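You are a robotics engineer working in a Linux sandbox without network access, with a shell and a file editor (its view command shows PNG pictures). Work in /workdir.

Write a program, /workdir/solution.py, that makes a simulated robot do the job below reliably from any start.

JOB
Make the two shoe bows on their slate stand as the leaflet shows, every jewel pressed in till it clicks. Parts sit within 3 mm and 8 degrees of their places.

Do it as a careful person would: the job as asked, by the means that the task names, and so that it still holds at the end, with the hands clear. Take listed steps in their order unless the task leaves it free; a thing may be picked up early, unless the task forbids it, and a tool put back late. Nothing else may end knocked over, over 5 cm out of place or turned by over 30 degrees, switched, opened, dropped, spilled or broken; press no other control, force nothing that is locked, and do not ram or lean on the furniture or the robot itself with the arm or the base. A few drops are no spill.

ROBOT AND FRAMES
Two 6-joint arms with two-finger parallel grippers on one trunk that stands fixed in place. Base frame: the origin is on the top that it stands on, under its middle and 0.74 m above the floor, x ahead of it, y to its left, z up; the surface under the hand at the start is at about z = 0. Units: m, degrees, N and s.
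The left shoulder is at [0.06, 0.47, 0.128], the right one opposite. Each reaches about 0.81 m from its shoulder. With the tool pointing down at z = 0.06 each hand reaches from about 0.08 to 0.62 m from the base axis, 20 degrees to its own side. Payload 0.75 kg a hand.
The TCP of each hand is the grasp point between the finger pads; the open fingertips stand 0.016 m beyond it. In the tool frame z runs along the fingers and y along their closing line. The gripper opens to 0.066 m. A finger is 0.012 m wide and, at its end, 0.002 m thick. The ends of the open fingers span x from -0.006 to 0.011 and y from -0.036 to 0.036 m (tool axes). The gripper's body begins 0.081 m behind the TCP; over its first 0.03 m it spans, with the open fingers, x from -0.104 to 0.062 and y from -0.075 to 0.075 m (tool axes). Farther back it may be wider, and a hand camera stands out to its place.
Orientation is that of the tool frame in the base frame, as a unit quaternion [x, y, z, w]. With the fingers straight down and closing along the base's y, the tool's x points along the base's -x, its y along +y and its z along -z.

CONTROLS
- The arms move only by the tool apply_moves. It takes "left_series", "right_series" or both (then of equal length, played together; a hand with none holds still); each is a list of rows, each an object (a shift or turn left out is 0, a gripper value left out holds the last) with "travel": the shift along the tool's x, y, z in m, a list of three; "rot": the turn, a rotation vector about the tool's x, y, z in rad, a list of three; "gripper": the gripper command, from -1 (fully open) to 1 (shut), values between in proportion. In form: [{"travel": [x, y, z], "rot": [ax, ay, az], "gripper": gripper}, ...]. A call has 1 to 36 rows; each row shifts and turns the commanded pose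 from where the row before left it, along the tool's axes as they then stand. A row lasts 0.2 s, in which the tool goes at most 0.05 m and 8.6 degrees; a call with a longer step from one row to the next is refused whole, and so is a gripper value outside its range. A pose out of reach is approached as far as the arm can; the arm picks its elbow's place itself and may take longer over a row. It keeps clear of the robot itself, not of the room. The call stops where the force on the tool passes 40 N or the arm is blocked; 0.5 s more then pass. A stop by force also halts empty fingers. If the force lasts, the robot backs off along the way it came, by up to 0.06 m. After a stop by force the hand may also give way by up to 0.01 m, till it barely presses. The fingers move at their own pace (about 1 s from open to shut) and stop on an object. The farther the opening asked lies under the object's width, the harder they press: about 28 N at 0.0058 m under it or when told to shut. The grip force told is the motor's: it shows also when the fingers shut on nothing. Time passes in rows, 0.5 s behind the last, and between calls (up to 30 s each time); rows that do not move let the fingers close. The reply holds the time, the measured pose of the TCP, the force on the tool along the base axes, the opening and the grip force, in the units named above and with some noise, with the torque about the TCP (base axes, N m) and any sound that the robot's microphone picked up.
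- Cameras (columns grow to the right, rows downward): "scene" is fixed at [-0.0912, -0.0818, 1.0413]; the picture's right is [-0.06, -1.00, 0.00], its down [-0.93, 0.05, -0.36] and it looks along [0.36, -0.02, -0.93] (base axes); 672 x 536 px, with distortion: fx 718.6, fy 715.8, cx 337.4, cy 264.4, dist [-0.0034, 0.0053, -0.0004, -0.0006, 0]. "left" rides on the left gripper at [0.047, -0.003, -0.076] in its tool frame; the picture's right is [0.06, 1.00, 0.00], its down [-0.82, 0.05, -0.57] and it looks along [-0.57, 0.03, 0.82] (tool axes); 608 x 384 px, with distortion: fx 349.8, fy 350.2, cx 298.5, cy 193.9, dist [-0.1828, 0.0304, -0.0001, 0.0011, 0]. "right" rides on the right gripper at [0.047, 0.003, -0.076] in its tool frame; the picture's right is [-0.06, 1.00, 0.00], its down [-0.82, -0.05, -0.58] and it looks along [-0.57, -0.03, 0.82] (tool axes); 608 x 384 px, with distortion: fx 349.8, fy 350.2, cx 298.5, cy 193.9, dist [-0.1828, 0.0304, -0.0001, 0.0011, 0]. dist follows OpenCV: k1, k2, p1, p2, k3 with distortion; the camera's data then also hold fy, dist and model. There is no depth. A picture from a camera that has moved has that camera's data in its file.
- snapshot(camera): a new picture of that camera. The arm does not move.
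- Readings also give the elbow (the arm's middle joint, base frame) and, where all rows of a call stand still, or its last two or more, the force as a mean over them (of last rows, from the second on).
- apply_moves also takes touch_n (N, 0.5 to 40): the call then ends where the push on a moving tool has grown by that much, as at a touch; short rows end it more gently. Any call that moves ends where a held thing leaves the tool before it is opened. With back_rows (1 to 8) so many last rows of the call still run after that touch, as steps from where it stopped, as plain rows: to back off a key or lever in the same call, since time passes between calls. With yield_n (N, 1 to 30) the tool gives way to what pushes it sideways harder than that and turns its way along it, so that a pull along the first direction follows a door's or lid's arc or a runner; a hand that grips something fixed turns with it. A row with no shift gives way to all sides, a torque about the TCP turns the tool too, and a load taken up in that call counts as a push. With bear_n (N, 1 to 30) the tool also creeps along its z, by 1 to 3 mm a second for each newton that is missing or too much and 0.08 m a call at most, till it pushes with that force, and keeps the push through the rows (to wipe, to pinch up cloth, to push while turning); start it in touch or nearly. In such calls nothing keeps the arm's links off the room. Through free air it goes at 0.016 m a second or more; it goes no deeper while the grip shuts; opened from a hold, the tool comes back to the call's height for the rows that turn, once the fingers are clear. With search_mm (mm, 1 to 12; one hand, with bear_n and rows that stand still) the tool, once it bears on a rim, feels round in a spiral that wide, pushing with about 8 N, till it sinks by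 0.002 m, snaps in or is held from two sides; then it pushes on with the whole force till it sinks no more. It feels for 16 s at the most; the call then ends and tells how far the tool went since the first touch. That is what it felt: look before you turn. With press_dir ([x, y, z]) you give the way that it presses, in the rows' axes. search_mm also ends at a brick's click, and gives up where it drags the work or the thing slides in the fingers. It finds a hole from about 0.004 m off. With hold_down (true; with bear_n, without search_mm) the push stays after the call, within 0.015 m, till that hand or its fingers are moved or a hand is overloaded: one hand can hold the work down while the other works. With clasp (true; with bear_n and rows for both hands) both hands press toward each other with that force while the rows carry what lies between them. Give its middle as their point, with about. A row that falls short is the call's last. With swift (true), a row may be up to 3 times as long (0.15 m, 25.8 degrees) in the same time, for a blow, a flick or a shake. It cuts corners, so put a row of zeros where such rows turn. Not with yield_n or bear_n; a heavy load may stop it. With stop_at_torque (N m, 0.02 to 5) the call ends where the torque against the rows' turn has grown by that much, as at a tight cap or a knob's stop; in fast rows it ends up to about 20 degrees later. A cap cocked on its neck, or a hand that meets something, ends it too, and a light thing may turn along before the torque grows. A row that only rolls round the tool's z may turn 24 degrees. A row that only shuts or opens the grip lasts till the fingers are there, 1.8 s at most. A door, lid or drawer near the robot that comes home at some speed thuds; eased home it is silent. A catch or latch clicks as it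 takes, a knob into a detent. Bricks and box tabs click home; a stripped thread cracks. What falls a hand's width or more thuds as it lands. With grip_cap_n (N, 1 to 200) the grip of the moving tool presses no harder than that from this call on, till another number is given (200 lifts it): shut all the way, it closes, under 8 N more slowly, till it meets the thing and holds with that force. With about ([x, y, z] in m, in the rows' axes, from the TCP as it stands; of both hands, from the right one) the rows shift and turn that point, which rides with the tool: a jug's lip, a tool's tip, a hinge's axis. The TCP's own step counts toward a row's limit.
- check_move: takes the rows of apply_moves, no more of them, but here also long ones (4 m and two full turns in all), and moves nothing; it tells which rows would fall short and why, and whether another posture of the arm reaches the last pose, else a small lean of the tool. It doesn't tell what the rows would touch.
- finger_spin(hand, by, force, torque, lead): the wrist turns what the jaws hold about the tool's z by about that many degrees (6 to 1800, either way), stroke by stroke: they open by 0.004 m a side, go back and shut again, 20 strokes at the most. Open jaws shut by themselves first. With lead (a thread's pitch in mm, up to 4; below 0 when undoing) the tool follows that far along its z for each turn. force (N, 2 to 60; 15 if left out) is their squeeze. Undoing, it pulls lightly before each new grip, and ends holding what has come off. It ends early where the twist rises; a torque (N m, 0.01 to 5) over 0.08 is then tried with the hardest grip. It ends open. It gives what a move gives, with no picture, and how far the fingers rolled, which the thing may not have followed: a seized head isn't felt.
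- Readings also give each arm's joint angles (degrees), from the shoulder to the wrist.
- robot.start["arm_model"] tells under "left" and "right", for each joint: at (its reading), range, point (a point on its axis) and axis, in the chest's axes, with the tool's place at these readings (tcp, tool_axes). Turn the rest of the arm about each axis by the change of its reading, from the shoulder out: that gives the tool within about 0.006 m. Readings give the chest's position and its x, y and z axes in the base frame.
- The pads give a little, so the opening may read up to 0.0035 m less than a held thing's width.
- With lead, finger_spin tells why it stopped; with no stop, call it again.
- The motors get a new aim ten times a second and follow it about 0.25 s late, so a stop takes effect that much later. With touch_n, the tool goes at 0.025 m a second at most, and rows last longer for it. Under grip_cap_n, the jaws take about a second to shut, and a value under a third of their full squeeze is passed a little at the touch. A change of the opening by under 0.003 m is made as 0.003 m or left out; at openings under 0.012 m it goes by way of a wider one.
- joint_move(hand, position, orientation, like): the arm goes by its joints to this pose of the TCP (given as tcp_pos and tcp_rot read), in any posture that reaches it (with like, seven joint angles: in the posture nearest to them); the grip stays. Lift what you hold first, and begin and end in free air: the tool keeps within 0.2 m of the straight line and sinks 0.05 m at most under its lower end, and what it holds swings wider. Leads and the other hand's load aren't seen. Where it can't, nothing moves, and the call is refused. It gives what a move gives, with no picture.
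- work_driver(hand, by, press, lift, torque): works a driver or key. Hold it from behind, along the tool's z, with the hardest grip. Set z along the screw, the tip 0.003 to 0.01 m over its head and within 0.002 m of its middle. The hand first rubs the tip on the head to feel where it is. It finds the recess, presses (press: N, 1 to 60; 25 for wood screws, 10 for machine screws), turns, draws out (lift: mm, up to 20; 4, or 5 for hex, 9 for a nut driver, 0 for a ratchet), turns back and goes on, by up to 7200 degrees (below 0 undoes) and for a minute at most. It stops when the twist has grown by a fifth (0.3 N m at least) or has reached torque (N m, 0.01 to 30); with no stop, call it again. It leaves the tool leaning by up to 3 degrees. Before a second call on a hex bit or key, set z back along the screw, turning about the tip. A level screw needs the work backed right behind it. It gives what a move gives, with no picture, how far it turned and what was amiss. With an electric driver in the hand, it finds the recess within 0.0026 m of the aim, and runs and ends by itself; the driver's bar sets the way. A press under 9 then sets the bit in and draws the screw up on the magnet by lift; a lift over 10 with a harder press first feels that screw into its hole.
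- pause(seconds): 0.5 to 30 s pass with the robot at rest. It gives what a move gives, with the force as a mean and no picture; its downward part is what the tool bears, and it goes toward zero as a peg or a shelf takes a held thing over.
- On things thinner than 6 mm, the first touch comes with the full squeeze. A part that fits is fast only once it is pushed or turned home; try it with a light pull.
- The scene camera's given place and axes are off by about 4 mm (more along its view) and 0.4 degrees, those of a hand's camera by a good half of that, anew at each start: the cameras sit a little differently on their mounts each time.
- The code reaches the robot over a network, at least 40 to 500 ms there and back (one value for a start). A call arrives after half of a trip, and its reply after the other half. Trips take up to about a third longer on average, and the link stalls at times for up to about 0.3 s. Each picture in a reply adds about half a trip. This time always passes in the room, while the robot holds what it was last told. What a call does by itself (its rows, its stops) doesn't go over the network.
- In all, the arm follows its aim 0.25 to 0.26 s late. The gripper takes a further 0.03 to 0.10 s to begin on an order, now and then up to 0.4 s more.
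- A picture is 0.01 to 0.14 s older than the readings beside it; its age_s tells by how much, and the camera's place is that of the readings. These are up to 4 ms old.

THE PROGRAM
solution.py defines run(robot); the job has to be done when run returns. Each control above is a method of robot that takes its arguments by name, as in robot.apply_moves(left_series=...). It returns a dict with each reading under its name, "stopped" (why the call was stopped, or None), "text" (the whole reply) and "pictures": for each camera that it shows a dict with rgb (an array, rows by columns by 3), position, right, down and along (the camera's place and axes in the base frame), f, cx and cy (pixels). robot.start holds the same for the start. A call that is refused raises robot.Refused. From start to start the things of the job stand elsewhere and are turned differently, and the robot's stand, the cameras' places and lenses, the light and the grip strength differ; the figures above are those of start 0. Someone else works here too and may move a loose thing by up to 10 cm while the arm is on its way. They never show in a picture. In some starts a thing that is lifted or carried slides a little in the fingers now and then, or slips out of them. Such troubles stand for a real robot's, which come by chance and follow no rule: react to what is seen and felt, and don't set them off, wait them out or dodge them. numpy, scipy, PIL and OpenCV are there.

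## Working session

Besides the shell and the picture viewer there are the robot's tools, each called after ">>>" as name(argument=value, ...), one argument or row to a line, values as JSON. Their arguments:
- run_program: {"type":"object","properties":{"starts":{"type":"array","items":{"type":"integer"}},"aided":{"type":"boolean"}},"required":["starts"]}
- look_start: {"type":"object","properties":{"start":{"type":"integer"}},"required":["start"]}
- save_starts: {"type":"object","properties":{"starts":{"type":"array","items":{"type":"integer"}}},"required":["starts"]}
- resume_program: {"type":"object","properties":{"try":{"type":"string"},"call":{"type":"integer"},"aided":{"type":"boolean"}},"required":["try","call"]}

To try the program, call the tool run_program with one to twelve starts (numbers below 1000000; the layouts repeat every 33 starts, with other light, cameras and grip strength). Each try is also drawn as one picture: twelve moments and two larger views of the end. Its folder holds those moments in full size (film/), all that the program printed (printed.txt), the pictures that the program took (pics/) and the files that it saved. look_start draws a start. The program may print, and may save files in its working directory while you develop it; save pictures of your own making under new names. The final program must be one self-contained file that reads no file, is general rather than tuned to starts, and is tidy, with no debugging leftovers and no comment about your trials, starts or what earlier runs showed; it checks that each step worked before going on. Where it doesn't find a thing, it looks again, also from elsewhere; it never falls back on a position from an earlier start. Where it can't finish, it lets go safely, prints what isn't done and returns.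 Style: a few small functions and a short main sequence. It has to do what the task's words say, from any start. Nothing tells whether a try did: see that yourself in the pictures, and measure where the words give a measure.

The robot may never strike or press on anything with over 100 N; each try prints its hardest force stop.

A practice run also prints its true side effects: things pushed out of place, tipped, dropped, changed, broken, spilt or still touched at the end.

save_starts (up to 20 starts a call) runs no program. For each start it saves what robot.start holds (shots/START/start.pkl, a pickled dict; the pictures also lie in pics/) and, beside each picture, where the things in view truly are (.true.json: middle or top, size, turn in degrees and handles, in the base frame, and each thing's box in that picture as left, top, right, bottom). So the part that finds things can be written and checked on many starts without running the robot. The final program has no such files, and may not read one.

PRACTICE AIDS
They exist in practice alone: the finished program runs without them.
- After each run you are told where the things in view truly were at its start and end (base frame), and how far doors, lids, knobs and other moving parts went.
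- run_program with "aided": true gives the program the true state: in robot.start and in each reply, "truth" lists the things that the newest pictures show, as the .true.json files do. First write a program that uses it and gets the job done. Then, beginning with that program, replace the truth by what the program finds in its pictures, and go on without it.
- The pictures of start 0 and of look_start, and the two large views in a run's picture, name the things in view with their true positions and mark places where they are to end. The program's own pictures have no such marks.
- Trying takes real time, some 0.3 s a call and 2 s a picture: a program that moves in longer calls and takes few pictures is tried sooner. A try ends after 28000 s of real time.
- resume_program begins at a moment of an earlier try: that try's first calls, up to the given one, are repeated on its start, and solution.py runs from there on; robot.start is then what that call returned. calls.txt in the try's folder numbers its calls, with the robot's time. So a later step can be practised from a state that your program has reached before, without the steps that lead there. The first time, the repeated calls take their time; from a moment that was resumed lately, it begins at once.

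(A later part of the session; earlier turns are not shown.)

```bash
cd /workdir; ls; wc -l src/*; cat src/a_geometry.py src/b_view.py
```

```text
__pycache__
cal0.pkl
cal0.py
cal1.pkl
cal2.pkl
dev.py
ds
ds.py
exp.py
fit0.py
fit1.py
fit2.py
geo.py
lib.py
mont.py
pics
plot.py
runs
shots
solution.py
src
start0
t1.py
t2.py
t_bias.py
t_cal.py
t_cal2.py
t_cal3.py
t_cal4.py
t_edge.py
t_f.py
t_finger.py
t_j.py
t_leaf.py
t_mos.py
t_odd.py
t_x.py
tap.py
v
vis.py
  116 src/a_geometry.py
  141 src/b_view.py
   48 src/c_stage.py
  157 src/d_arm.py
  100 src/e_motion.py
  102 src/f_kinds.py
   94 src/g_jewels.py
   59 src/h_ground.py
   66 src/i_find.py
   55 src/j_cell.py
  938 total
import math
from itertools import product
from operator import itemgetter

import cv2
import numpy as np
from scipy.ndimage import gaussian_filter1d, maximum_filter, median_filter
from scipy.optimize import least_squares
from scipy.spatial.transform import Rotation

cv2.setNumThreads(1)
MM, DEG = 0.001, np.pi / 180
X, Y, Z = np.eye(3)
first = itemgetter(0)


class Trouble(Exception):
    """A step did not work out as planned."""


# ---------------------------------------------------------------- rigid poses

def shift(x=0.0, y=0.0, z=0.0):
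    pose = np.eye(4)
    pose[:3, 3] = x, y, z
    return pose


def turn(axis, degrees):
    pose = np.eye(4)
    pose[:3, :3] = cv2.Rodrigues(np.asarray(axis, float) * degrees * DEG)[0]
    return pose


def inverse(pose):
    back = np.eye(4)
    back[:3, :3] = pose[:3, :3].T
    back[:3, 3] = -pose[:3, 3] @ pose[:3, :3]
    return back


def carry(pose, points):
    return points @ pose[:3, :3].T + pose[:3, 3]


def nudge(pose, step):
    """Shift a pose by step[:3] and turn it about its own origin by step[3:]."""
    moved = pose.copy()
    moved[:3, :3] = cv2.Rodrigues(np.array(step[3:], float))[0] @ pose[:3, :3]
    moved[:3, 3] += step[:3]
    return moved


def difference(pose, base):
    """The step that nudges base onto pose."""
    spin = Rotation.from_matrix(pose[:3, :3] @ base[:3, :3].T).as_rotvec()
    return np.r_[pose[:3, 3] - base[:3, 3], spin]


def raised(pose, height):
    return shift(z=height) @ pose


def length(vector):
    return np.linalg.norm(vector, axis=-1)


def unit(vector):
    return vector / (length(vector)[..., None] + 1e-12)


def heading(vector):
    return math.degrees(math.atan2(vector[1], vector[0]))


def tilt(pose):
    """Degrees between a pose's z axis and straight up."""
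    return math.degrees(math.acos(np.clip(pose[2, 2], -1, 1)))


def trust(metres, degrees):
    """Information matrix of a pose that is known to within these spreads."""
    spread = np.r_[np.broadcast_to(metres, 3), np.broadcast_to(degrees, 3) * DEG]
    return np.diag(spread ** -2.0)


def along(corners, spacing):
    """Points spread round a polygon, and the side's direction at each."""
    points, directions = [], []
    for a, b in zip(corners, np.roll(corners, -1, axis=0)):
        count = max(1, round(length(b - a) / spacing))
        points += [a + (b - a) * (k + 0.5) / count for k in range(count)]
        directions += [unit(b - a)] * count
    return np.array(points), np.array(directions)


def flat(points, z=0.0, x=0.0, y=0.0):
    """Points of a plan drawn in millimetres, as points in space."""
    points = np.asarray(points, float)
    return (np.c_[points, np.zeros(len(points))] + (x, y, z)) * MM


def oblong(half_x, half_y):
    return np.array([(-1, -1), (1, -1), (1, 1), (-1, 1)]) * (half_x, half_y)


def circle(radius, count=20):
    angles = np.arange(count) * 2 * np.pi / count
    return radius * np.c_[np.cos(angles), np.sin(angles)]


def hand(x, y, z, yaw=0.0, pitch=0.0):
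    """A pose of the fingertips: pointing down, swung forward by pitch, turned by yaw."""
    return shift(x, y, z) @ turn(Z, yaw) @ turn(Y, 180 - pitch)


# ------------------------------------------------------- pictures and fitting

class View:
    """A hand camera's picture without its lens distortion, and where it was taken."""

    SIZE = (760, 460)

    def __init__(self, picture, width):
        self.focal, self.centre = picture["f"], np.array(self.SIZE) / 2
        lens = np.array([[picture["f"], 0, picture["cx"]],
                         [0, picture["fy"], picture["cy"]], [0, 0, 1]])
        pinhole = np.array([[self.focal, 0, self.centre[0]],
                            [0, self.focal, self.centre[1]], [0, 0, 1]])
        maps = cv2.initUndistortRectifyMap(lens, np.array(picture["dist"], float), None,
                                           pinhole, self.SIZE, cv2.CV_32FC1)
        rgb = np.ascontiguousarray(picture["rgb"][..., :3], np.uint8)
        self.rgb = cv2.remap(rgb, *maps, cv2.INTER_CUBIC, borderMode=cv2.BORDER_REPLICATE)
        inside = cv2.remap(np.ones(rgb.shape[:2], np.uint8), *maps, cv2.INTER_NEAREST)
        self.inside = self.free = cv2.erode(inside, np.ones((3, 3)))
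        self.grey, self.tint = np.percentile(rgb[::4, ::4].mean(2), 92), np.ones(3)
        self.width = width
        self.read = shift(*picture["position"])
        axes = np.stack([picture[name] for name in ("right", "down", "along")], 1)
        self.read[:3, :3] = Rotation.from_matrix(axes).as_matrix()
        self.pose = self.read

    def project(self, points):
        seen = (points - self.pose[:3, 3]) @ self.pose[:3, :3]
        return seen[..., :2] / np.maximum(seen[..., 2:], 1e-3) * self.focal + self.centre

    def cast(self, pixel, z):
        """The point at height z that a pixel shows."""
        ray = self.pose[:3, :3] @ np.r_[(pixel - self.centre) / self.focal, 1]
        return self.pose[:3, 3] + ray * (z - self.pose[2, 3]) / min(ray[2], -1e-3)

    def sample(self, pixels):
        """Colours, with the paper as white, and whether the fingers leave them in view."""
        grid = np.clip(pixels, -9, 9999).astype(np.float32).reshape(len(pixels), -1, 2)
        rgb = cv2.remap(self.rgb, grid, None, cv2.INTER_LINEAR) / np.float32(self.grey * self.tint)
        free = cv2.remap(self.free, grid, None, cv2.INTER_NEAREST) > 0
        return rgb.reshape(*pixels.shape[:-1], 3), free.reshape(pixels.shape[:-1])

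    def hide(self, points, margin):
        """Leave these points and a margin round them out of all that is sought in this view."""
        pixels = np.int32(self.project(points))
        pixels = pixels[((pixels >= 0) & (pixels < self.SIZE)).all(1)]
        if len(pixels):
            gap = np.ones_like(self.free)
            gap[pixels[:, 1], pixels[:, 0]] = 0
            radius = margin * self.focal / length(points.mean(0) - self.pose[:3, 3])
            self.free = self.free & (cv2.distanceTransform(gap, cv2.DIST_L2, 3) > radius)

    def edges(self, tone, points, tangents, outward, reach):
        """Seek the steepest fall of tone across each point of an outline."""
        pixels = self.project(points)
        ahead = unit(self.project(points + tangents * 1e-4) - pixels)
        across = ahead[:, ::-1] * (-1, 1)
        across *= np.sign(((self.project(points + outward * 1e-4) - pixels) * across).sum(1))[:, None]
        offsets = np.arange(-reach - 3, reach + 3.1, 0.5)
        lines = pixels[:, None] + offsets[:, None] * across[:, None]
        rgb, free = self.sample(lines[:, None] + np.arange(-2, 3)[:, None, None] * ahead[:, None, None])
        fall = -2 * gaussian_filter1d(tone(rgb.mean(1)), 2, axis=1, order=1)
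        free = cv2.erode(free.all(1).astype(np.uint8), np.ones((1, 7))) > 0
        fall[~free] = 0
        fall[:, :5] = fall[:, -5:] = 0
        best = (fall * (1 - 0.4 * (offsets / (reach + 1)) ** 2)).argmax(1).clip(1, len(offsets) - 2)
        before, peak, after = (fall[np.arange(len(best)), best + k] for k in (-1, 0, 1))
        found = (peak > 0.02) & (before > 0) & (after > 0)
        fine = np.clip(0.25 * (before - after) / np.minimum(before - 2 * peak + after, -1e-9), -0.5, 0.5)
        offset = offsets[best] + fine + getattr(tone, "bleed", 0)
        return free[:, len(offsets) // 2], found, pixels + offset[:, None] * across, across

    def slopes(self, points, across, pivot):
        """How far the points move across their edges for a step about the pivot."""
        seen = (points - self.pose[:3, 3]) @ self.pose[:3, :3]
        slope = np.c_[across, -(across * seen[:, :2]).sum(1) / seen[:, 2]]
        slope = slope * (self.focal / seen[:, 2:]) @ self.pose[:3, :3].T
        return np.c_[slope, np.cross(points - pivot, slope)]


class Fit:
    """Lay a thing's outline on the edges in the views, starting from a guessed pose.

    outline(eye, view) lists (tone, points, tangents, outward) in the thing's frame.
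    """

    def __init__(self, outline, views, guess, prior, reaches, pivot=None):
        hinge = shift(*(guess[:3, 3] if pivot is None else pivot))
        step, self.pose = np.zeros(6), guess
        for reach in reaches:
            hits = [hit for view in views for hit in self.gather(outline, view, reach)]
            spread = max(reach / 4, 0.7)
            for _ in range(4):
                self.information, pull, self.matched = np.zeros((6, 6)), prior @ step, 0
                for view, _, points, pixels, across in hits:
                    points = carry(self.pose, points)
                    miss = ((view.project(points) - pixels) * across).sum(1)
                    slopes = view.slopes(points, across, hinge[:3, 3] + step[:3])
                    weights = (spread * (1 + (miss / spread) ** 2 / 2)) ** -2
                    self.information += slopes.T @ (slopes * weights[:, None])
                    pull += slopes.T @ (weights * miss)
                    self.matched += (abs(miss) < 1.3).sum()
                step -= np.linalg.solve(self.information + prior, pull)
                self.pose = nudge(hinge, step) @ inverse(hinge) @ guess
        self.share = self.matched / max(1, sum(hit[1] for hit in hits))

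    def gather(self, outline, view, reach):
        eye = carry(inverse(self.pose), view.pose[:3, 3])
        axes = self.pose[:3, :3].T
        for tone, points, tangents, outward in outline(eye, view):
            if len(points):
                shown, found, pixels, across = view.edges(
                    tone, carry(self.pose, points), tangents @ axes, outward @ axes, reach)
                yield view, shown.sum(), points[found], pixels[found], across[found]


def silhouette(rim, depth, eye):
    """The outline of a plate: its top rim, or its foot where a side faces the eye."""
    points, tangents = rim
    outward = np.cross(tangents, Z)
    facing = ((eye - points) * outward).sum(1) > 0
    return points - np.outer(facing, Z) * depth, tangents, outward


def darkness(rgb):
    return -rgb.mean(-1) ** 2.2


def blackness(rgb):
    dark = darkness(rgb)
    return 0.35 * dark / (0.02 - dark.min(-1, keepdims=True))


def lightness(rgb):
    return 2 * rgb.mean(-1)


def paleness(rgb):
    return 3 * (rgb[..., 2] - rgb[..., 0]) / (rgb.sum(-1) + 0.1)
```

```bash
cd /workdir; cat src/c_stage.py src/d_arm.py src/e_motion.py
```

```text
# ------------------------------------------------------------------ the stage
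# All places are in the slate's frame: the origin lies on the table under the
# slate's middle, x points away from the robot and y to its left.

BOARD_TOP, SLATE_TOP, PEG_TOP, POST_TOP = 10.0, 21.1, 30.6, 46.0
SLATE = flat(oblong(57.5, 165), SLATE_TOP)
BOARD = flat(oblong(140, 380), BOARD_TOP, x=62)
PAPER = flat(oblong(134.2, 374.2), BOARD_TOP, x=62)
POST_X, POST_Y = 17.5, 83.0
POSTS = [flat(oblong(6.5, 4.5), POST_TOP, POST_X, y) for y in (POST_Y, -POST_Y)]
LEAFLET_FOOT, LEAFLET_HALF, LEAFLET_SLOPE = 230.5 * MM, 235 * MM, 1.38
PEGS = [flat(circle(9, 14), PEG_TOP, 20, y) for y in (-133, -33, 33, 133)]
BARE_PAPER = flat([(x, y) for x, y in product(range(-60, 190, 12), range(-360, 361, 12))
                   if x > 75 or abs(y) > 185], BOARD_TOP)
SLATE_RIM, PAPER_RIM = along(SLATE, 5 * MM), along(PAPER, 12 * MM)


def stage_outline(eye, view):
    return [(blackness, *silhouette(SLATE_RIM, (SLATE_TOP - BOARD_TOP) * MM, eye)),
            (paleness, *silhouette(PAPER_RIM, 0, eye))]


def best_stamp(image, plan, cell, margins, yaws):
    """Score, row, column and yaw at which an outline best covers what is bright in an image."""
    half = int(length(plan).max() * MM / cell) + margins[-1] + 1
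    best = (-1, 0, 0, 0)
    for yaw in yaws:
        stamp = np.zeros((2 * half + 1,) * 2, np.uint8)
        corners = carry(turn(Z, yaw), flat(plan))[:, 1::-1] / cell + half
        cv2.fillPoly(stamp, [np.int32(corners * 16)], 1, shift=4)
        near, far = (cv2.dilate(stamp, np.ones((2 * margin + 1,) * 2)) for margin in margins)
        kernel = np.float32(stamp / stamp.sum() - (far - near) / (far - near).sum())
        score = cv2.filter2D(np.float32(image), -1, kernel, borderType=cv2.BORDER_CONSTANT)
        best = max(best, (score.max(), *np.unravel_index(score.argmax(), score.shape), yaw))
    return best


def seek_slate(view):
    """Find the dark oblong in a picture whose camera is only roughly known."""
    steps = np.arange(-150, 151) * 4 * MM
    x, y = np.meshgrid(steps + view.pose[0, 3], steps + view.pose[1, 3], indexing="ij")
    rgb, free = view.sample(view.project(np.dstack([x, y, np.full_like(x, SLATE_TOP * MM)])))
    dark = np.clip((0.62 - rgb.mean(-1)) / 0.12, -1, 1) - 2 * (np.ptp(rgb, axis=-1) > 0.22)
    score, row, column, yaw = best_stamp(np.maximum(dark, -1) * free, SLATE[:, :2] / MM, 4 * MM, (0, 4),
                                         range(-40, 41, 2))
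    return score / 2, shift(x[row, column], y[row, column]) @ turn(Z, yaw)


# ------------------------------------------------------------------- the arms

class Linkage:
    """Closed-form kinematics of an arm: swing, shoulder, elbow and three wrist joints."""

    LOW = np.array([-168, -85, 18, -165, 14, -168])
    HIGH = np.array([168, 76, 160, 165, 121, 168])

    def __init__(self, model, chest):
        joints = np.array(model["point"])
        self.shoulder = joints[1] + chest
        self.upper, self.fore = length(joints[3] - joints[1]), length(joints[5] - joints[3])
        self.palm = length(model["tcp"] - joints[5])

    def pose(self, angles):
        swing, shoulder, elbow, twist, wrist, roll = angles
        return (shift(*self.shoulder) @ turn(Z, swing) @ turn(Y, shoulder) @ shift(z=self.upper)
                @ turn(Y, elbow) @ shift(z=self.fore) @ turn(Z, twist) @ turn(Y, wrist)
                @ turn(Z, roll) @ shift(z=self.palm))

    def angles(self, pose, bend=0.0):
        """The joint angles for a pose, or the nearest with the elbow bent this much at least."""
        wrist = pose[:3, 3] - self.palm * pose[:3, 2] - self.shoulder
        a, b = self.upper, self.fore
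        elbow = math.acos(min(1, max(-1, (wrist @ wrist - a * a - b * b) / (2 * a * b))))
        elbow = max(elbow, bend * DEG)
        shoulder = (math.atan2(math.hypot(*wrist[:2]), wrist[2])
                    - math.atan2(b * math.sin(elbow), a + b * math.cos(elbow)))
        swing = heading(wrist)
        rest = (turn(Z, swing) @ turn(Y, (shoulder + elbow) / DEG))[:3, :3].T @ pose[:3, :3]
        return np.array([swing, shoulder / DEG, elbow / DEG, heading(rest[:, 2]), tilt(rest),
                         heading(rest[2] * (-1, 1, 1))])


FINGER_EDGES = [((5, 0, 0), (-5, 0, 0), -Y, 0.2, 0.8, 6),
                ((5, 1.64, 0), (11, 14.75, -30), X, 0.05, 0.9, 14),
                ((-5, 0, 0), (-19, 3.87, -40), -Y, 0.1, 1.0, 14)]
FINGER_SHADE = np.array([(5, 0, 0), (5, 1.6, 0), (12.5, 18, -38), (20, 24, -48.6),
                         (20, 150, -48.6), (-33, 150, -80), (-33, 7.7, -80), (-5, 0, 0)]) * MM


def both_fingers(points, width):
    return [(points + Y * width / 2) * (1, side, 1) for side in (1, -1)]


def finger_outline(eye, view):
    for a, b, outward, first, last, count in FINGER_EDGES:
        side = np.subtract(b, a)
        points = (a + np.linspace(first, last, count)[:, None] * side) * MM
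        for spots, mirror in zip(both_fingers(points, view.width), ((1, 1, 1), (1, -1, 1))):
            yield (darkness, spots, np.tile(unit(side) * mirror, (count, 1)),
                   np.tile(outward * mirror, (count, 1)))


class Body:
    """Where an arm's fingertips truly are, learnt from its own pictures of the stage.

    The errors are the six joints' offsets, the place of the arm's foot and that of the tips.
    """

    TIPS = shift(3.0 * MM, 0, 16 * MM)
    SPREAD = np.r_[[3.0] * 6, 0.05, 0.05, 0.008, 0.5 * DEG, 0.5 * DEG, 6 * DEG,
                   [1.5 * MM] * 3, [0.3 * DEG] * 3]

    def __init__(self, start, side):
        self.link = Linkage(start["arm_model"][side], start["chest position"])
        self.foot, self.errors, self.doubt, self.sightings = np.eye(4), np.zeros(18), np.eye(18), []
        self.tint, self.paper = np.ones(3), []
        view = View(start["pictures"][side], start[side + "_width"])
        self.lens = inverse(read_pose(start, side)) @ view.read
        self.mount = inverse(self.TIPS) @ self.lens
        self.fit_mount([view])

    def fit_mount(self, views):
        """Place the camera on the hand by the fingers' edges in its pictures."""
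        nominal = inverse(self.TIPS) @ self.lens
        poses = [(view.pose, view.free) for view in views]
        for view in views:
            view.pose, view.free = nominal, view.inside
        fit = Fit(finger_outline, views, inverse(self.mount @ inverse(nominal)),
                  trust(5 * MM, 0.25) * len(views), (24, 16, 8, 4, 3), nominal[:3, 3])
        for view, (pose, free) in zip(views, poses):
            view.pose, view.free = pose, free
        if fit.share > 0.5:
            self.mount = inverse(fit.pose) @ nominal

    def tips(self, read, errors=None):
        errors = self.errors if errors is None else errors
        return (nudge(self.foot, errors[6:12]) @ self.link.pose(self.link.angles(read) + errors[:6])
                @ nudge(self.TIPS, errors[12:]))

    def angles_for(self, tips):
        """The joint readings with which the fingertips stand at a pose."""
        pose = (inverse(nudge(self.foot, self.errors[6:12])) @ tips
                @ inverse(nudge(self.TIPS, self.errors[12:])))
        return self.link.angles(pose, 8 + max(0, self.errors[2])) - self.errors[:6]

    def reaches(self, tips):
        angles = self.angles_for(tips)
        return bool(np.all((angles > Linkage.LOW) & (angles < Linkage.HIGH)))

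    def place(self, view):
        """Give a view its camera's pose and hide the fingers in it."""
        view.pose, shade = self.mount, np.zeros_like(view.inside)
        for corners in both_fingers(FINGER_SHADE, view.width):
            cv2.fillPoly(shade, [np.int32(view.project(corners))], 1)
        view.free = view.inside & (1 - cv2.dilate(shade, np.ones((7, 7))))
        view.tips = self.tips(view.read @ inverse(self.lens))
        view.pose, view.tint = view.tips @ self.mount, self.tint
        return view

    def slopes(self, read):
        """How the fingertips move for one spread of each error."""
        here = self.tips(read)
        return np.array([difference(self.tips(read, self.errors + step * 0.01), here) * 100
                         for step in np.diag(self.SPREAD)]).T

    def learn(self, view, guess=np.eye(4)):
        """Match the stage in a view and bring the errors up to date with it."""
        read = self.place(view).read @ inverse(self.lens)
        slopes = self.slopes(read)
        doubt = slopes @ self.doubt @ slopes.T + np.linalg.inv(trust(1 * MM, 0.2))
        widest = np.sqrt(np.trace(doubt[:3, :3])) * view.focal / view.pose[2, 3]
        reaches = [reach for reach in (26, 16) if reach < 5 * widest] + [9, 5, 3]
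        starts = (0, -15, 15) if len(self.sightings) < 3 else (0,)
        fit = max((Fit(stage_outline, [view], shift(y=start * MM) @ guess, np.linalg.inv(doubt), reaches,
                       view.tips[:3, 3]) for start in starts), key=lambda fit: fit.matched)
        if fit.matched < 30 or fit.share < 0.45:
            return False
        noise = 4 * np.linalg.inv(fit.information + trust(0.1, 30)) + np.linalg.inv(trust(0.15 * MM, 0.03))
        self.sightings.append((read, slopes, inverse(fit.pose) @ view.pose, np.linalg.inv(noise)))
        self.adjust()
        rgb, free = self.place(view).sample(view.project(BARE_PAPER))
        self.paper += list(rgb[free] * view.tint / rgb[free].mean(1, keepdims=True))
        self.tint = np.median(self.paper, 0) if self.paper else self.tint
        return True

    def adjust(self):
        if len(self.sightings) < 10:
            self.sightings = [(read, self.slopes(read), *rest) for read, _, *rest in self.sightings]
        for _ in range(3):
            normal, pull = np.eye(18), self.errors / self.SPREAD
            for read, slopes, camera, information in self.sightings:
                miss = difference(self.tips(read), camera @ inverse(self.mount))
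                weighed = slopes.T @ information / math.sqrt(1 + miss @ information @ miss / 25)
                normal += weighed @ slopes
                pull += weighed @ miss
            self.doubt = np.linalg.inv(normal)
            self.errors = self.errors - self.doubt @ pull * self.SPREAD


def read_pose(reading, side):
    pose = shift(*reading[side + "_tcp_pos"])
    pose[:3, :3] = Rotation.from_quat(reading[side + "_tcp_rot"]).as_matrix()
    return pose


class Arm(Body):
    """Moves one arm in the slate's frame and takes its pictures."""

    OPEN = 66 * MM

    def __init__(self, robot, side):
        super().__init__(robot.start, side)
        self.robot, self.side, self.sign = robot, side, 1 if side == "left" else -1
        self.snaps, self.lead = 0, np.zeros(6)
        self.note(robot.start)
        self.aim = self.read

    def note(self, reading):
        self.stopped, self.read = reading.get("stopped"), read_pose(reading, self.side)
        self.width, self.force = reading[self.side + "_width"], np.array(reading[self.side + "_ft_force"])
        heard = [line for line in reading.get("text", "").splitlines() if line.startswith("heard")]
        self.snaps += any("snap" in line or "click" in line for line in heard)

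    @property
    def here(self):
        return self.tips(self.read)

    def send(self, aims, width=None, **options):
        """Lead the command through poses given as the robot reads them."""
        for start in range(0, len(aims), 36):
            rows = []
            for aim in aims[start:start + 36]:
                step = difference(inverse(self.aim) @ aim, np.eye(4))
                rows.append({"travel": step[:3].tolist(), "rot": step[3:].tolist()})
                if width is not None:
                    rows[-1]["gripper"] = float(np.clip(1 - 2 * width / self.OPEN, -1, 1))
                self.aim = aim
            self.note(self.robot.apply_moves(**{self.side + "_series": rows}, **options))
            if self.stopped and not options:
                self.aim = self.read
                raise Trouble(f"the {self.side} arm was stopped: {self.stopped}")

    def grip(self, width):
        self.send([self.aim], width)

    def sink(self, depth, **options):
        """Lower the command straight down, or raise it for a depth below zero."""
        count = math.ceil(abs(depth) / (5 * MM) + 1e-6)
        self.send([raised(self.aim, -depth * (k + 1) / count) for k in range(count)], **options)

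    def line(self, start, goal, stride):
        """Poses on a straight way, turning the way round that the wrist allows."""
        step, ends = difference(goal, start), (self.link.angles(start), self.link.angles(goal))
        wide = abs(ends[1] - ends[0])[3:].max() > 40
        count = max(1, math.ceil(length(step[:3]) / stride), math.ceil(length(step[3:]) / (8 * DEG)))
        for count in range(count, count + 60):
            poses = []
            for part in np.arange(1, count + 1) / count:
                pose = nudge(start, step * part)
                if wide:
                    pose[:3, :3] = self.link.pose(ends[0] + (ends[1] - ends[0]) * part)[:3, :3]
                poses.append(self.link.pose(self.link.angles(pose, 7)))
            steps = np.array([difference(b, a) for a, b in zip([start] + poses, poses)])
            if length(steps[:, 3:]).max() < 8.3 * DEG and length(steps[:, :3]).max() < 0.048:
                return poses
        raise Trouble("the arm has no smooth way there")

    def through(self, postures):
        aims = [self.aim]
        for angles in postures:
            aims += self.line(aims[-1], self.link.pose(angles), 0.04)
        return aims[1:]

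    def move(self, *goals, width=None):
        """Take the fingertips through these poses."""
        self.send(self.through(map(self.angles_for, goals)), width)

    def swoop(self, goal, *before, width=None):
        """Come down on a pose with every joint turning one known way, so that friction repeats."""
        slack = self.angles_for(raised(goal, 32 * MM)) + (1.2, 0, 0, 1.5, 0, 1.5)
        descent = [self.angles_for(raised(goal, height * MM)) for height in (24, 15, 7, 2, 0, 0)]
        self.send(self.through([self.angles_for(pose) for pose in before]
                               + [angles + self.lead for angles in [slack, slack] + descent]), width)
        self.lead = np.clip(self.link.angles(self.aim) - self.link.angles(self.read), -6, 6)

    def settle(self, goal, within):
        """Repeat the swoop till the fingertips stand this near to a pose."""
        for tries in range(6):
            miss = difference(goal, self.here)
            if length(miss[:2]) < within * (1 + tries / 4) and abs(miss[2]) < 1.5 * MM and length(miss[3:]) < DEG:
                break
            self.swoop(goal, raised(self.here, 12 * MM))

    def picture(self):
        picture = self.robot.snapshot(camera=self.side)["pictures"][self.side]
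        view = View(picture, self.width)
        self.read = view.read @ inverse(self.lens)
        return self.place(view)

    def vantage(self, target, distance, yaw, pitch):
        """The pose from which a target shows just beyond the fingertips, so far from them."""
        pose = hand(*target, yaw, pitch)
        return pose @ shift(*unit(self.mount[:3, 3]) * distance)
```

```bash
cd /workdir; cat src/f_kinds.py src/g_jewels.py src/h_ground.py src/i_find.py src/j_cell.py
```

```text
# ------------------------------------------------------------------ the parts
# A part's frame has its origin in the middle of its foot (or hole) and z up.

def colour(hue, span, strength):
    """A tone that goes from 0 to 1 where a picture has this hue."""
    def tone(rgb):
        h, s, v = cv2.cvtColor(np.float32(rgb).reshape(1, -1, 3), cv2.COLOR_RGB2HSV)[0].T
        near = np.clip((span - abs((h - hue + 180) % 360 - 180)) / 8 + 0.5, 0, 1)
        return (near * np.clip((s * v / (v + 0.04) - strength) / 0.3 + 0.5, 0, 1)).reshape(rgb.shape[:-1])
    tone.bleed = 0.65  # pixels by which the colour ends short of a thing's true edge
    return tone


def filled(outline, heights):
    """Points that fill an outline at these heights."""
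    grid = np.array(list(product(np.arange(-70, 70.1, 1.4), repeat=2)))
    contour = np.float32(outline)
    grid = grid[[cv2.pointPolygonTest(contour, tuple(point), False) > 0 for point in grid]]
    edge = along(flat(outline), 1.4 * MM)[0][:, :2] / MM
    return np.vstack([flat(np.vstack([grid, edge]), height) for height in heights])


class Plate:
    """A tail or a bow."""

    def __init__(self, name, count, tone, plan, thickness, rings, turns, grips):
        self.name, self.count, self.tone, self.plan = name, count, tone, plan
        self.thickness, self.turns, self.grips = thickness * MM, turns, grips
        self.rim = along(flat(plan, BEVEL), 2.5 * MM)
        self.rings = [along(flat(circle(radius)[::way], RING_TOP, x), 3 * MM)
                      for x, inner in rings for radius, way in ((inner, 1), (inner + 2, -1))]
        self.cloud = filled(plan, (0, RING_TOP if rings else thickness))
        self.middle = self.cloud.mean(0)

    def outline(self, eye, view):
        edges = [silhouette(self.rim, (BEVEL - 0.3) * MM, eye)] + [silhouette(ring, 0, eye) for ring in self.rings]
        return [(self.tone, *map(np.vstack, zip(*edges)))]


class Jewel:
    """A mirror-bright body under a coloured crown, as a stack of rings."""

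    def __init__(self, name, count, tone, girdle, shoulder, table, turns, grips):
        self.name, self.count, self.tone, self.turns, self.grips = name, count, tone, turns, grips
        self.plan, self.round = girdle, len(girdle) > 4
        self.cloud = np.vstack([filled(girdle, (0, 5, 10)), filled(shoulder, [13.3]), filled(table, [16])])
        self.middle = np.array([0, 0, 7 * MM])
        fillet = 1.0 if self.round else 0.3
        rings = np.array([flat(girdle * 0, 0), flat(girdle - fillet * unit(girdle)), flat(girdle, fillet),
                          flat(girdle, 10), flat(shoulder, 13.3), flat(table, 16), flat(table * 0, 16)])
        ahead = np.roll(rings, -1, axis=1)
        areas = np.cross(ahead[:-1] - rings[1:], ahead[1:] - rings[:-1]) / 2
        edges = [(rings[k, i], ahead[k, i], areas[k - 1, i], areas[k, i], k in (1, 3))
                 for k in range(1, 6) for i in range(len(girdle))]
        edges += [(rings[k, i], rings[k + 1, i], areas[k, i - 1], areas[k, i], not self.round)
                  for k in range(2, 5) for i in range(len(girdle))]
        if not self.round:
            socket = flat(oblong(4.4, 6.4))
            edges += [(socket[i - 1], socket[i], -Z, -Z, True) for i in range(4)]
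        self.points, self.tangents, *self.sides, self.sharp = map(np.array, zip(*[
            (a + (b - a) * (k + 0.5) / count, (b - a) / count, *rest) for a, b, *rest in edges
            for count in [math.ceil(length(b - a) / (2.5 * MM))] for k in range(count)]))
        parts = [0.5] if self.round else np.arange(0.1, 1, 0.2)
        belts = 0.55 * rings[3:6] + 0.45 * rings[4:]
        self.spots = np.vstack([belts + (np.roll(belts, -1, axis=1) - belts) * part
                                for part in parts]).reshape(-1, 3)
        self.areas = np.tile(areas[3:].reshape(-1, 3), (len(parts), 1)) / len(parts)
        self.girth, self.area = length(ahead[3] - rings[3]).sum(), areas[3:, :, 2].sum()


def mirrored(half, axis):
    return np.vstack([half, np.multiply(half, axis)[::-1]])


BEVEL, RING_TOP, INNER_RING, OUTER_RING = 8.0, 11.7, 26.0, 50.0
GOLD_TONE = colour(53, 13, 0.46)
TAIL_PLAN = mirrored([(0.1, -16.2), (17.9, -60.2), (26.3, -47.4), (40, -51.8), (12, 13.2)], (-1, 1))
BOW_PLAN = mirrored(mirrored([(64.5, 0.1), (66, 12), (64, 22.5), (58, 27.8), (45, 27.7), (28, 22),
                              (11, 12.7)], (-1, 1)), (1, -1))
BOW_RINGS = [(side * x, radius) for side in (1, -1) for x, radius in ((INNER_RING, 7.3), (OUTER_RING, 9.8))]
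TAIL = Plate("tail", 2, GOLD_TONE, TAIL_PLAN, 9, [], [0],
             [(side * 19.7, -32.7, side * 22.7 + 90, 22.5, 34) for side in (1, -1)])
RED, BLUE = (Plate(name, 1, tone, BOW_PLAN, 10, BOW_RINGS, [0, 180], [(0, 0, 0, 26, 46)])
             for name, tone in (("red bow", colour(2, 18, 0.42)), ("blue bow", colour(220, 25, 0.44))))
KNOT = Jewel("knot jewel", 2, colour(320, 28, 0.28), oblong(11, 14), oblong(8.8, 11.8), oblong(5.8, 8.8),
             [0, 180], [(0, 0, 0, 28, 44), (0, 0, 90, 22, 38)])
GREEN, YELLOW = (Jewel(name, 4, tone, circle(radius), circle(0.82 * radius), circle(0.52 * radius),
                       range(0, 360, 15), [(0, 0, 0, 2 * radius, 2 * radius + 16)])
                 for name, tone, radius in (("green jewel", colour(140, 40, 0.35), 7),
                                            ("yellow jewel", GOLD_TONE, 9.5)))
KINDS = TAIL, RED, BLUE, KNOT, GREEN, YELLOW


class Part:
    def __init__(self, kind, pose):
        self.kind, self.pose, self.place = kind, pose, None

    @property
    def middle(self):
        return carry(self.pose, self.kind.middle)


# ------------------------------------------------------ how a jewel is lying

class Glimpse:
    """A cut-out of a view round a spot, as maps of its edges' directions and of a crown's colour."""

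    HALF, PER_METRE = 90, 3000

    def __init__(self, view, spot, kind, blur):
        self.view, self.middle = view, view.project(spot)
        self.zoom = self.PER_METRE * carry(inverse(view.pose), spot)[2] / view.focal
        steps = np.arange(-self.HALF, self.HALF + 1) / self.zoom
        rgb, free = view.sample(np.dstack(np.meshgrid(steps, steps)) + self.middle)
        soft = cv2.GaussianBlur(np.log(rgb + 0.12), (0, 0), max(0.9, 0.8 * self.zoom))
        down, right = np.gradient(soft * max(1, self.zoom), axis=(0, 1))
        xx, xy, yy = (np.mean(a * b, -1) for a, b in ((right, right), (right, down), (down, down)))
        energy = xx + yy + 0.018 ** 2
        tone = kind.tone(rgb)
        crown = tone - (1 - tone) * np.clip((rgb.max(-1) - 0.12) / 0.25, 0, 1)
        maps = np.dstack([(yy - xx) / energy, -2 * xy / energy, crown]) * free[..., None]
        self.maps = cv2.GaussianBlur(np.float32(maps), (0, 0), blur * self.PER_METRE)
        self.shown = free[60:-60, 60:-60].mean()

    def project(self, points):
        return (self.view.project(points) - self.middle) * self.zoom + self.HALF

    def score(self, kind, pose, shifts):
        """How well a jewel at a pose, and at each shift from it, explains the cut-out."""
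        eye = unit(carry(inverse(pose), self.view.pose[:3, 3]) - kind.middle)
        one, other = (side @ eye > 0 for side in kind.sides)
        shown, facing = (one != other) | (kind.sharp & one), kind.areas @ eye > 0
        pixels = self.project(carry(pose, np.vstack([kind.points[shown], kind.spots[facing]])))
        ends = self.project(carry(pose, kind.points[shown] + kind.tangents[shown]))
        run = (ends - pixels[:len(ends)]) @ (1, 1j) / (kind.girth * self.PER_METRE)
        doubled = run * run / (abs(run) + 1e-9)
        weights = np.zeros((len(pixels), 3), np.float32)
        weights[:len(run), 0], weights[:len(run), 1] = doubled.real, doubled.imag
        weights[len(run):, 2] = kind.areas[facing] @ eye / kind.area
        moves = self.project(carry(pose, kind.middle) + np.vstack([[0, 0, 0], shifts]))
        grid = np.float32(moves[1:] - moves[0])[:, None] + np.float32(pixels)
        found = cv2.remap(self.maps, grid, None, cv2.INTER_LINEAR)
        return found.reshape(len(shifts), -1) @ weights.ravel() - 0.12 * abs(run).sum()


def lattice(reach, step, heights=(0,)):
    steps = np.arange(-round(reach / step), round(reach / step) + 1) * step
    return np.array(list(product(steps, steps, heights)))


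def lowest(kind, pose):
    return (kind.cloud @ pose[2, :3]).min() + pose[2, 3]


def best_shift(kind, glimpses, pose, shifts, floor):
    scores = sum(glimpse.score(kind, pose, shifts) for glimpse in glimpses)
    scores /= max(0.5, sum(glimpse.shown for glimpse in glimpses))
    scores -= 0.1 * np.maximum(0, (floor - lowest(kind, pose) - shifts[:, 2]) / MM - 1)
    return scores.max(), shift(*shifts[scores.argmax()]) @ pose


def polish(kind, glimpses, pose, axes, rise, floor):
    """Climb to the best pose nearby, turning about these axes by less and less."""
    for angle in (8, 8, 4, 4, 2):
        step = angle / 12 * MM
        shifts = lattice(2 * step, step, (0, step, -step) if rise else (0,))
        for axis in axes or [Z]:
            pivot = shift(*carry(pose, kind.middle))
            turned = [pivot @ turn(axis, way) @ inverse(pivot) @ pose
                      for way in ((0, angle, -angle) if axes else (0,))]
            score, pose = max((best_shift(kind, glimpses, pose, shifts, floor) for pose in turned), key=first)
    return score, pose


def attitudes(kind, tipped):
    """Ways that a jewel may be turned."""
    for lean in range(0, 181 if tipped else 1, 15):
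        for swing in np.linspace(0, 360, max(1, round(24 * math.sin(lean * DEG))), endpoint=False):
            for spin in [0] if kind.round else range(0, 180, 15):
                yield turn(Z, swing) @ turn(Y, lean) @ turn(Z, spin)


def seek_jewel(kind, views, spot, floors, reach, tipped):
    """The score and pose of a jewel that rests on one of the floors near a spot."""
    coarse, fine = ([Glimpse(view, spot, kind, blur * MM) for view in views] for blur in (0.7, 0.3))
    shifts = lattice(reach, 1.5 * MM, floors)
    found = []
    for attitude in attitudes(kind, tipped):
        middle = carry(attitude, kind.middle)
        pose = shift(*spot[:2] - middle[:2], -lowest(kind, attitude)) @ attitude
        found.append(best_shift(kind, coarse, pose, shifts, min(floors)))
    axes = [X, Y] * tipped + [Z] * (tipped or not kind.round)
    found = sorted(found, key=first)[-12 if tipped else -2:]
    return max((polish(kind, fine, pose, axes, tipped, min(floors)) for _, pose in found), key=first)


# ------------------------------------------------------------- keeping clear

def section(depth, back, front, inner, outer, spacing):
    corners = flat([(back, inner), (front, inner), (front, outer), (back, outer)], -depth)
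    return np.vstack([corners, along(corners, spacing * MM)[0]])


FINGER = np.vstack([section(0, -6, 6, 0, 2.5, 3), section(5, -7, 6.5, 0, 4, 3),
                    section(10, -9, 7.5, 0, 6, 3), section(18, -12, 9, 0.5, 9.5, 4),
                    section(30, -16, 11, 1.5, 15, 5), section(48, -22, 20, 3, 24, 8)])
PALM = np.vstack([section(70, -30, 25, -60, 60, 20), section(85, 30, 68, -22, 22, 15),
                  section(97, -107, 59, -75, 75, 18), section(97, -60, 20, -35, 35, 25),
                  section(130, -107, 62, -75, 75, 25), section(216, -55, 55, -55, 55, 30)])


class Ground:
    """A map of the heights that the hands have to stay above."""

    CELL, CORNER, SHAPE = 2 * MM, np.array([-0.42, -0.8]), (450, 800)

    def __init__(self, arms, slate, parts):
        x, y = np.indices(self.SHAPE) * self.CELL + self.CORNER[:, None, None]
        self.height = np.clip((x - LEAFLET_FOOT) * LEAFLET_SLOPE, 0, 0.23) * (abs(y) < LEAFLET_HALF)
        self.height[abs(y) > 0.47] = 0.118
        trunk = arms[0].foot
        for spot, radius, top in [(trunk[:3, 3], 0.055, 1.0)] + [
                (carry(trunk, arm.link.shoulder), 0.11, 0.2) for arm in arms]:
            self.height[np.hypot(x - spot[0], y - spot[1]) < radius] = top
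        self.height, self.grown = np.float32(self.height), {}
        self.add_top(BOARD)
        for top in [SLATE] + PEGS + POSTS:
            self.add_top(carry(slate, top))
        for part in parts:
            points = carry(part.pose, part.kind.cloud)
            np.maximum.at(self.height, self.cells(points), points[:, 2])

    def cells(self, points):
        cells = np.rint((points[:, :2] - self.CORNER) / self.CELL).astype(int)
        return tuple(np.clip(cells, 0, np.subtract(self.SHAPE, 1)).T)

    def add_top(self, corners):
        cv2.fillPoly(self.height, [np.int32(self.cells(corners)[::-1]).T.copy()], corners[0, 2])

    def heights(self, points, margin):
        """The height of whatever lies within a margin (in cells) of the points."""
        if margin not in self.grown:
            disc = cv2.getStructuringElement(cv2.MORPH_ELLIPSE, (2 * margin + 1,) * 2)
            self.grown[margin] = cv2.dilate(self.height, disc)
        return self.grown[margin][self.cells(points)]

    def above(self, points, margin):
        return (points[:, 2] - self.heights(points, margin)).min()

    def room(self, tips, width, margin):
        """The height left under a hand that is open this wide."""
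        fingers = carry(tips, np.vstack(both_fingers(FINGER, width)))
        return min(self.above(fingers, margin), self.above(carry(tips, PALM), max(margin, 4)) - 4 * MM)


# --------------------------------------------------------- finding the parts

class Plan:
    """The views laid flat on the table and blended, without the leaflet and the robot."""

    CELL = 2 * MM

    def __init__(self, views, ground, z):
        x, y = np.meshgrid(np.arange(-0.28, 0.34, self.CELL), np.arange(-0.52, 0.52, self.CELL), indexing="ij")
        self.points, self.layers = np.dstack([x, y, np.full_like(x, z)]), []
        self.open = ground.heights(self.points.reshape(-1, 3), 2).reshape(x.shape) < 0.15
        behind = (x - LEAFLET_FOOT) * LEAFLET_SLOPE - z
        for view in views:
            eye = view.pose[:3, 3]
            before = eye[2] - (eye[0] - LEAFLET_FOOT) * LEAFLET_SLOPE
            crossing = eye[1] + (y - eye[1]) * before / np.maximum(before + behind, 1e-3)
            printed = (behind > 8 * MM) & (abs(crossing) < LEAFLET_HALF)
            steep = (eye[2] - z) / length(self.points - eye)
            self.layers.append((view, np.float32(view.project(self.points)),
                                np.float32(steep ** 6 / (eye[2] - z) ** 2 * ~printed)))

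    def blend(self, tone):
        total, weights = 0, 0.05
        for view, pixels, weight in self.layers:
            rgb, free = view.sample(pixels)
            total, weights = total + tone(rgb) * weight * free, weights + weight * free
        return np.float32(total / weights * self.open)

    def peaks(self, image, least):
        """The spots where an image is brightest, the best first."""
        image = cv2.GaussianBlur(image, (0, 0), 1.7)
        top = (image == maximum_filter(image, 9)) & (image > least)
        return self.points[top][np.argsort(-image[top])]


def oddness(rgb):
    """What stands out from the stage, whose edges run along the rows of a plan."""
    r, g, b = np.moveaxis(np.log(rgb + 0.1), -1, 0)
    bands = [np.uint8(np.clip(128 + 90 * band, 0, 255)) for band in ((r + g + b) / 9, b - r, g - r)]
    return np.minimum(length(np.dstack([band / 90 - median_filter(band, (1, 31)) / 90 for band in bands])), 0.3)


def nearest_views(views, spot, count):
    """The views that show a spot best."""
    def clearness(view):
        ray = view.pose[:3, 3] - spot
        return view.sample(view.project(spot + flat(circle(8, 8))))[1].mean() ** 2 * ray[2] / (ray @ ray)
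    return [view for view in sorted(views, key=clearness)[-count:] if clearness(view) > 0]


def find_plate(kind, plan, views, ground):
    score, row, column, yaw = best_stamp(plan.blend(kind.tone), kind.plan, plan.CELL, (1, 4),
                                         range(0, 360 // len(kind.turns), 6))
    if score < 0.3:
        return None
    pose = shift(*plan.points[row, column, :2]) @ turn(Z, yaw)
    pose = raised(pose, np.percentile(ground.heights(carry(pose, kind.cloud), 0), 60))
    fit = Fit(kind.outline, nearest_views(views, pose[:3, 3], 5), pose, trust(5 * MM, 6), (9, 6, 4, 3),
              carry(pose, kind.middle))
    return Part(kind, fit.pose) if fit.share > 0.4 else None


def floors_near(spot, ground):
    return np.unique(ground.heights(spot + lattice(9 * MM, 3 * MM), 0).round(3))[:3]


class Cell:
    """The two arms and what they know of the table."""

    def __init__(self, robot):
        self.arms = [Arm(robot, "right"), Arm(robot, "left")]
        self.slate, self.parts, self.active = np.eye(4), [], None

    def ground(self, without=None):
        return Ground(self.arms, self.slate, [part for part in self.parts if part is not without])

    def rest_pose(self, arm):
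        return arm.foot @ hand(0.25, 0.4 * arm.sign, 0.2)

    def use(self, arm):
        """Send the other arm out of the way."""
        if self.active not in (arm, None):
            self.travel(self.active, self.rest_pose(self.active), Arm.OPEN)
        self.active = arm

    def way(self, arm, goal, ground, load=None):
        """Two poses, over the hand and over the goal, between which the way is low but clear."""
        here = arm.here
        lowest = max(here[2, 3], goal[2, 3]) if length(goal[:2, 3] - here[:2, 3]) < 0.05 else 0
        for level in np.arange(0.03, 0.3, 0.015):
            ends = [raised(pose, max(0, max(level, lowest) - pose[2, 3])) for pose in (here, goal)]
            reads = [arm.link.pose(arm.angles_for(end)) for end in ends]
            poses = [arm.tips(read) for read in reads[:1] + arm.line(*reads, 0.01)]
            if all(ground.room(pose, Arm.OPEN, 5) > 0.02
                   and (load is None or ground.above(carry(pose, load), 5) > 0.02) for pose in poses):
                break
        return ends

    def travel(self, arm, goal, width=None, ground=None):
        arm.move(*self.way(arm, goal, ground or self.ground()), goal, width=width)

    def vantage(self, arm, target, distance, yaw, pitch, ground):
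        """The pose nearest to the one asked from which the arm can look at a target."""
        choices = product(range(-180, 180, 15), range(-30, 51, 10), (1, 0.75, 1.3))
        cost = lambda choice: abs(choice[0]) / 2 + abs(choice[1] - pitch) + 50 * abs(choice[2] - 1)
        for swing, lean, scale in sorted(choices, key=cost):
            pose = arm.vantage(target, distance * scale, yaw + swing, lean)
            if arm.reaches(pose) and ground.room(pose, Arm.OPEN, 5) > 0.015:
                return pose
        return None

    def look(self, arm, target, distance, yaw=0, pitch=0):
        ground = self.ground()
        pose = self.vantage(arm, target, distance, yaw, pitch, ground)
        if pose is None:
            return None
        self.use(arm)
        self.travel(arm, pose, Arm.OPEN, ground)
        return arm.picture()
```

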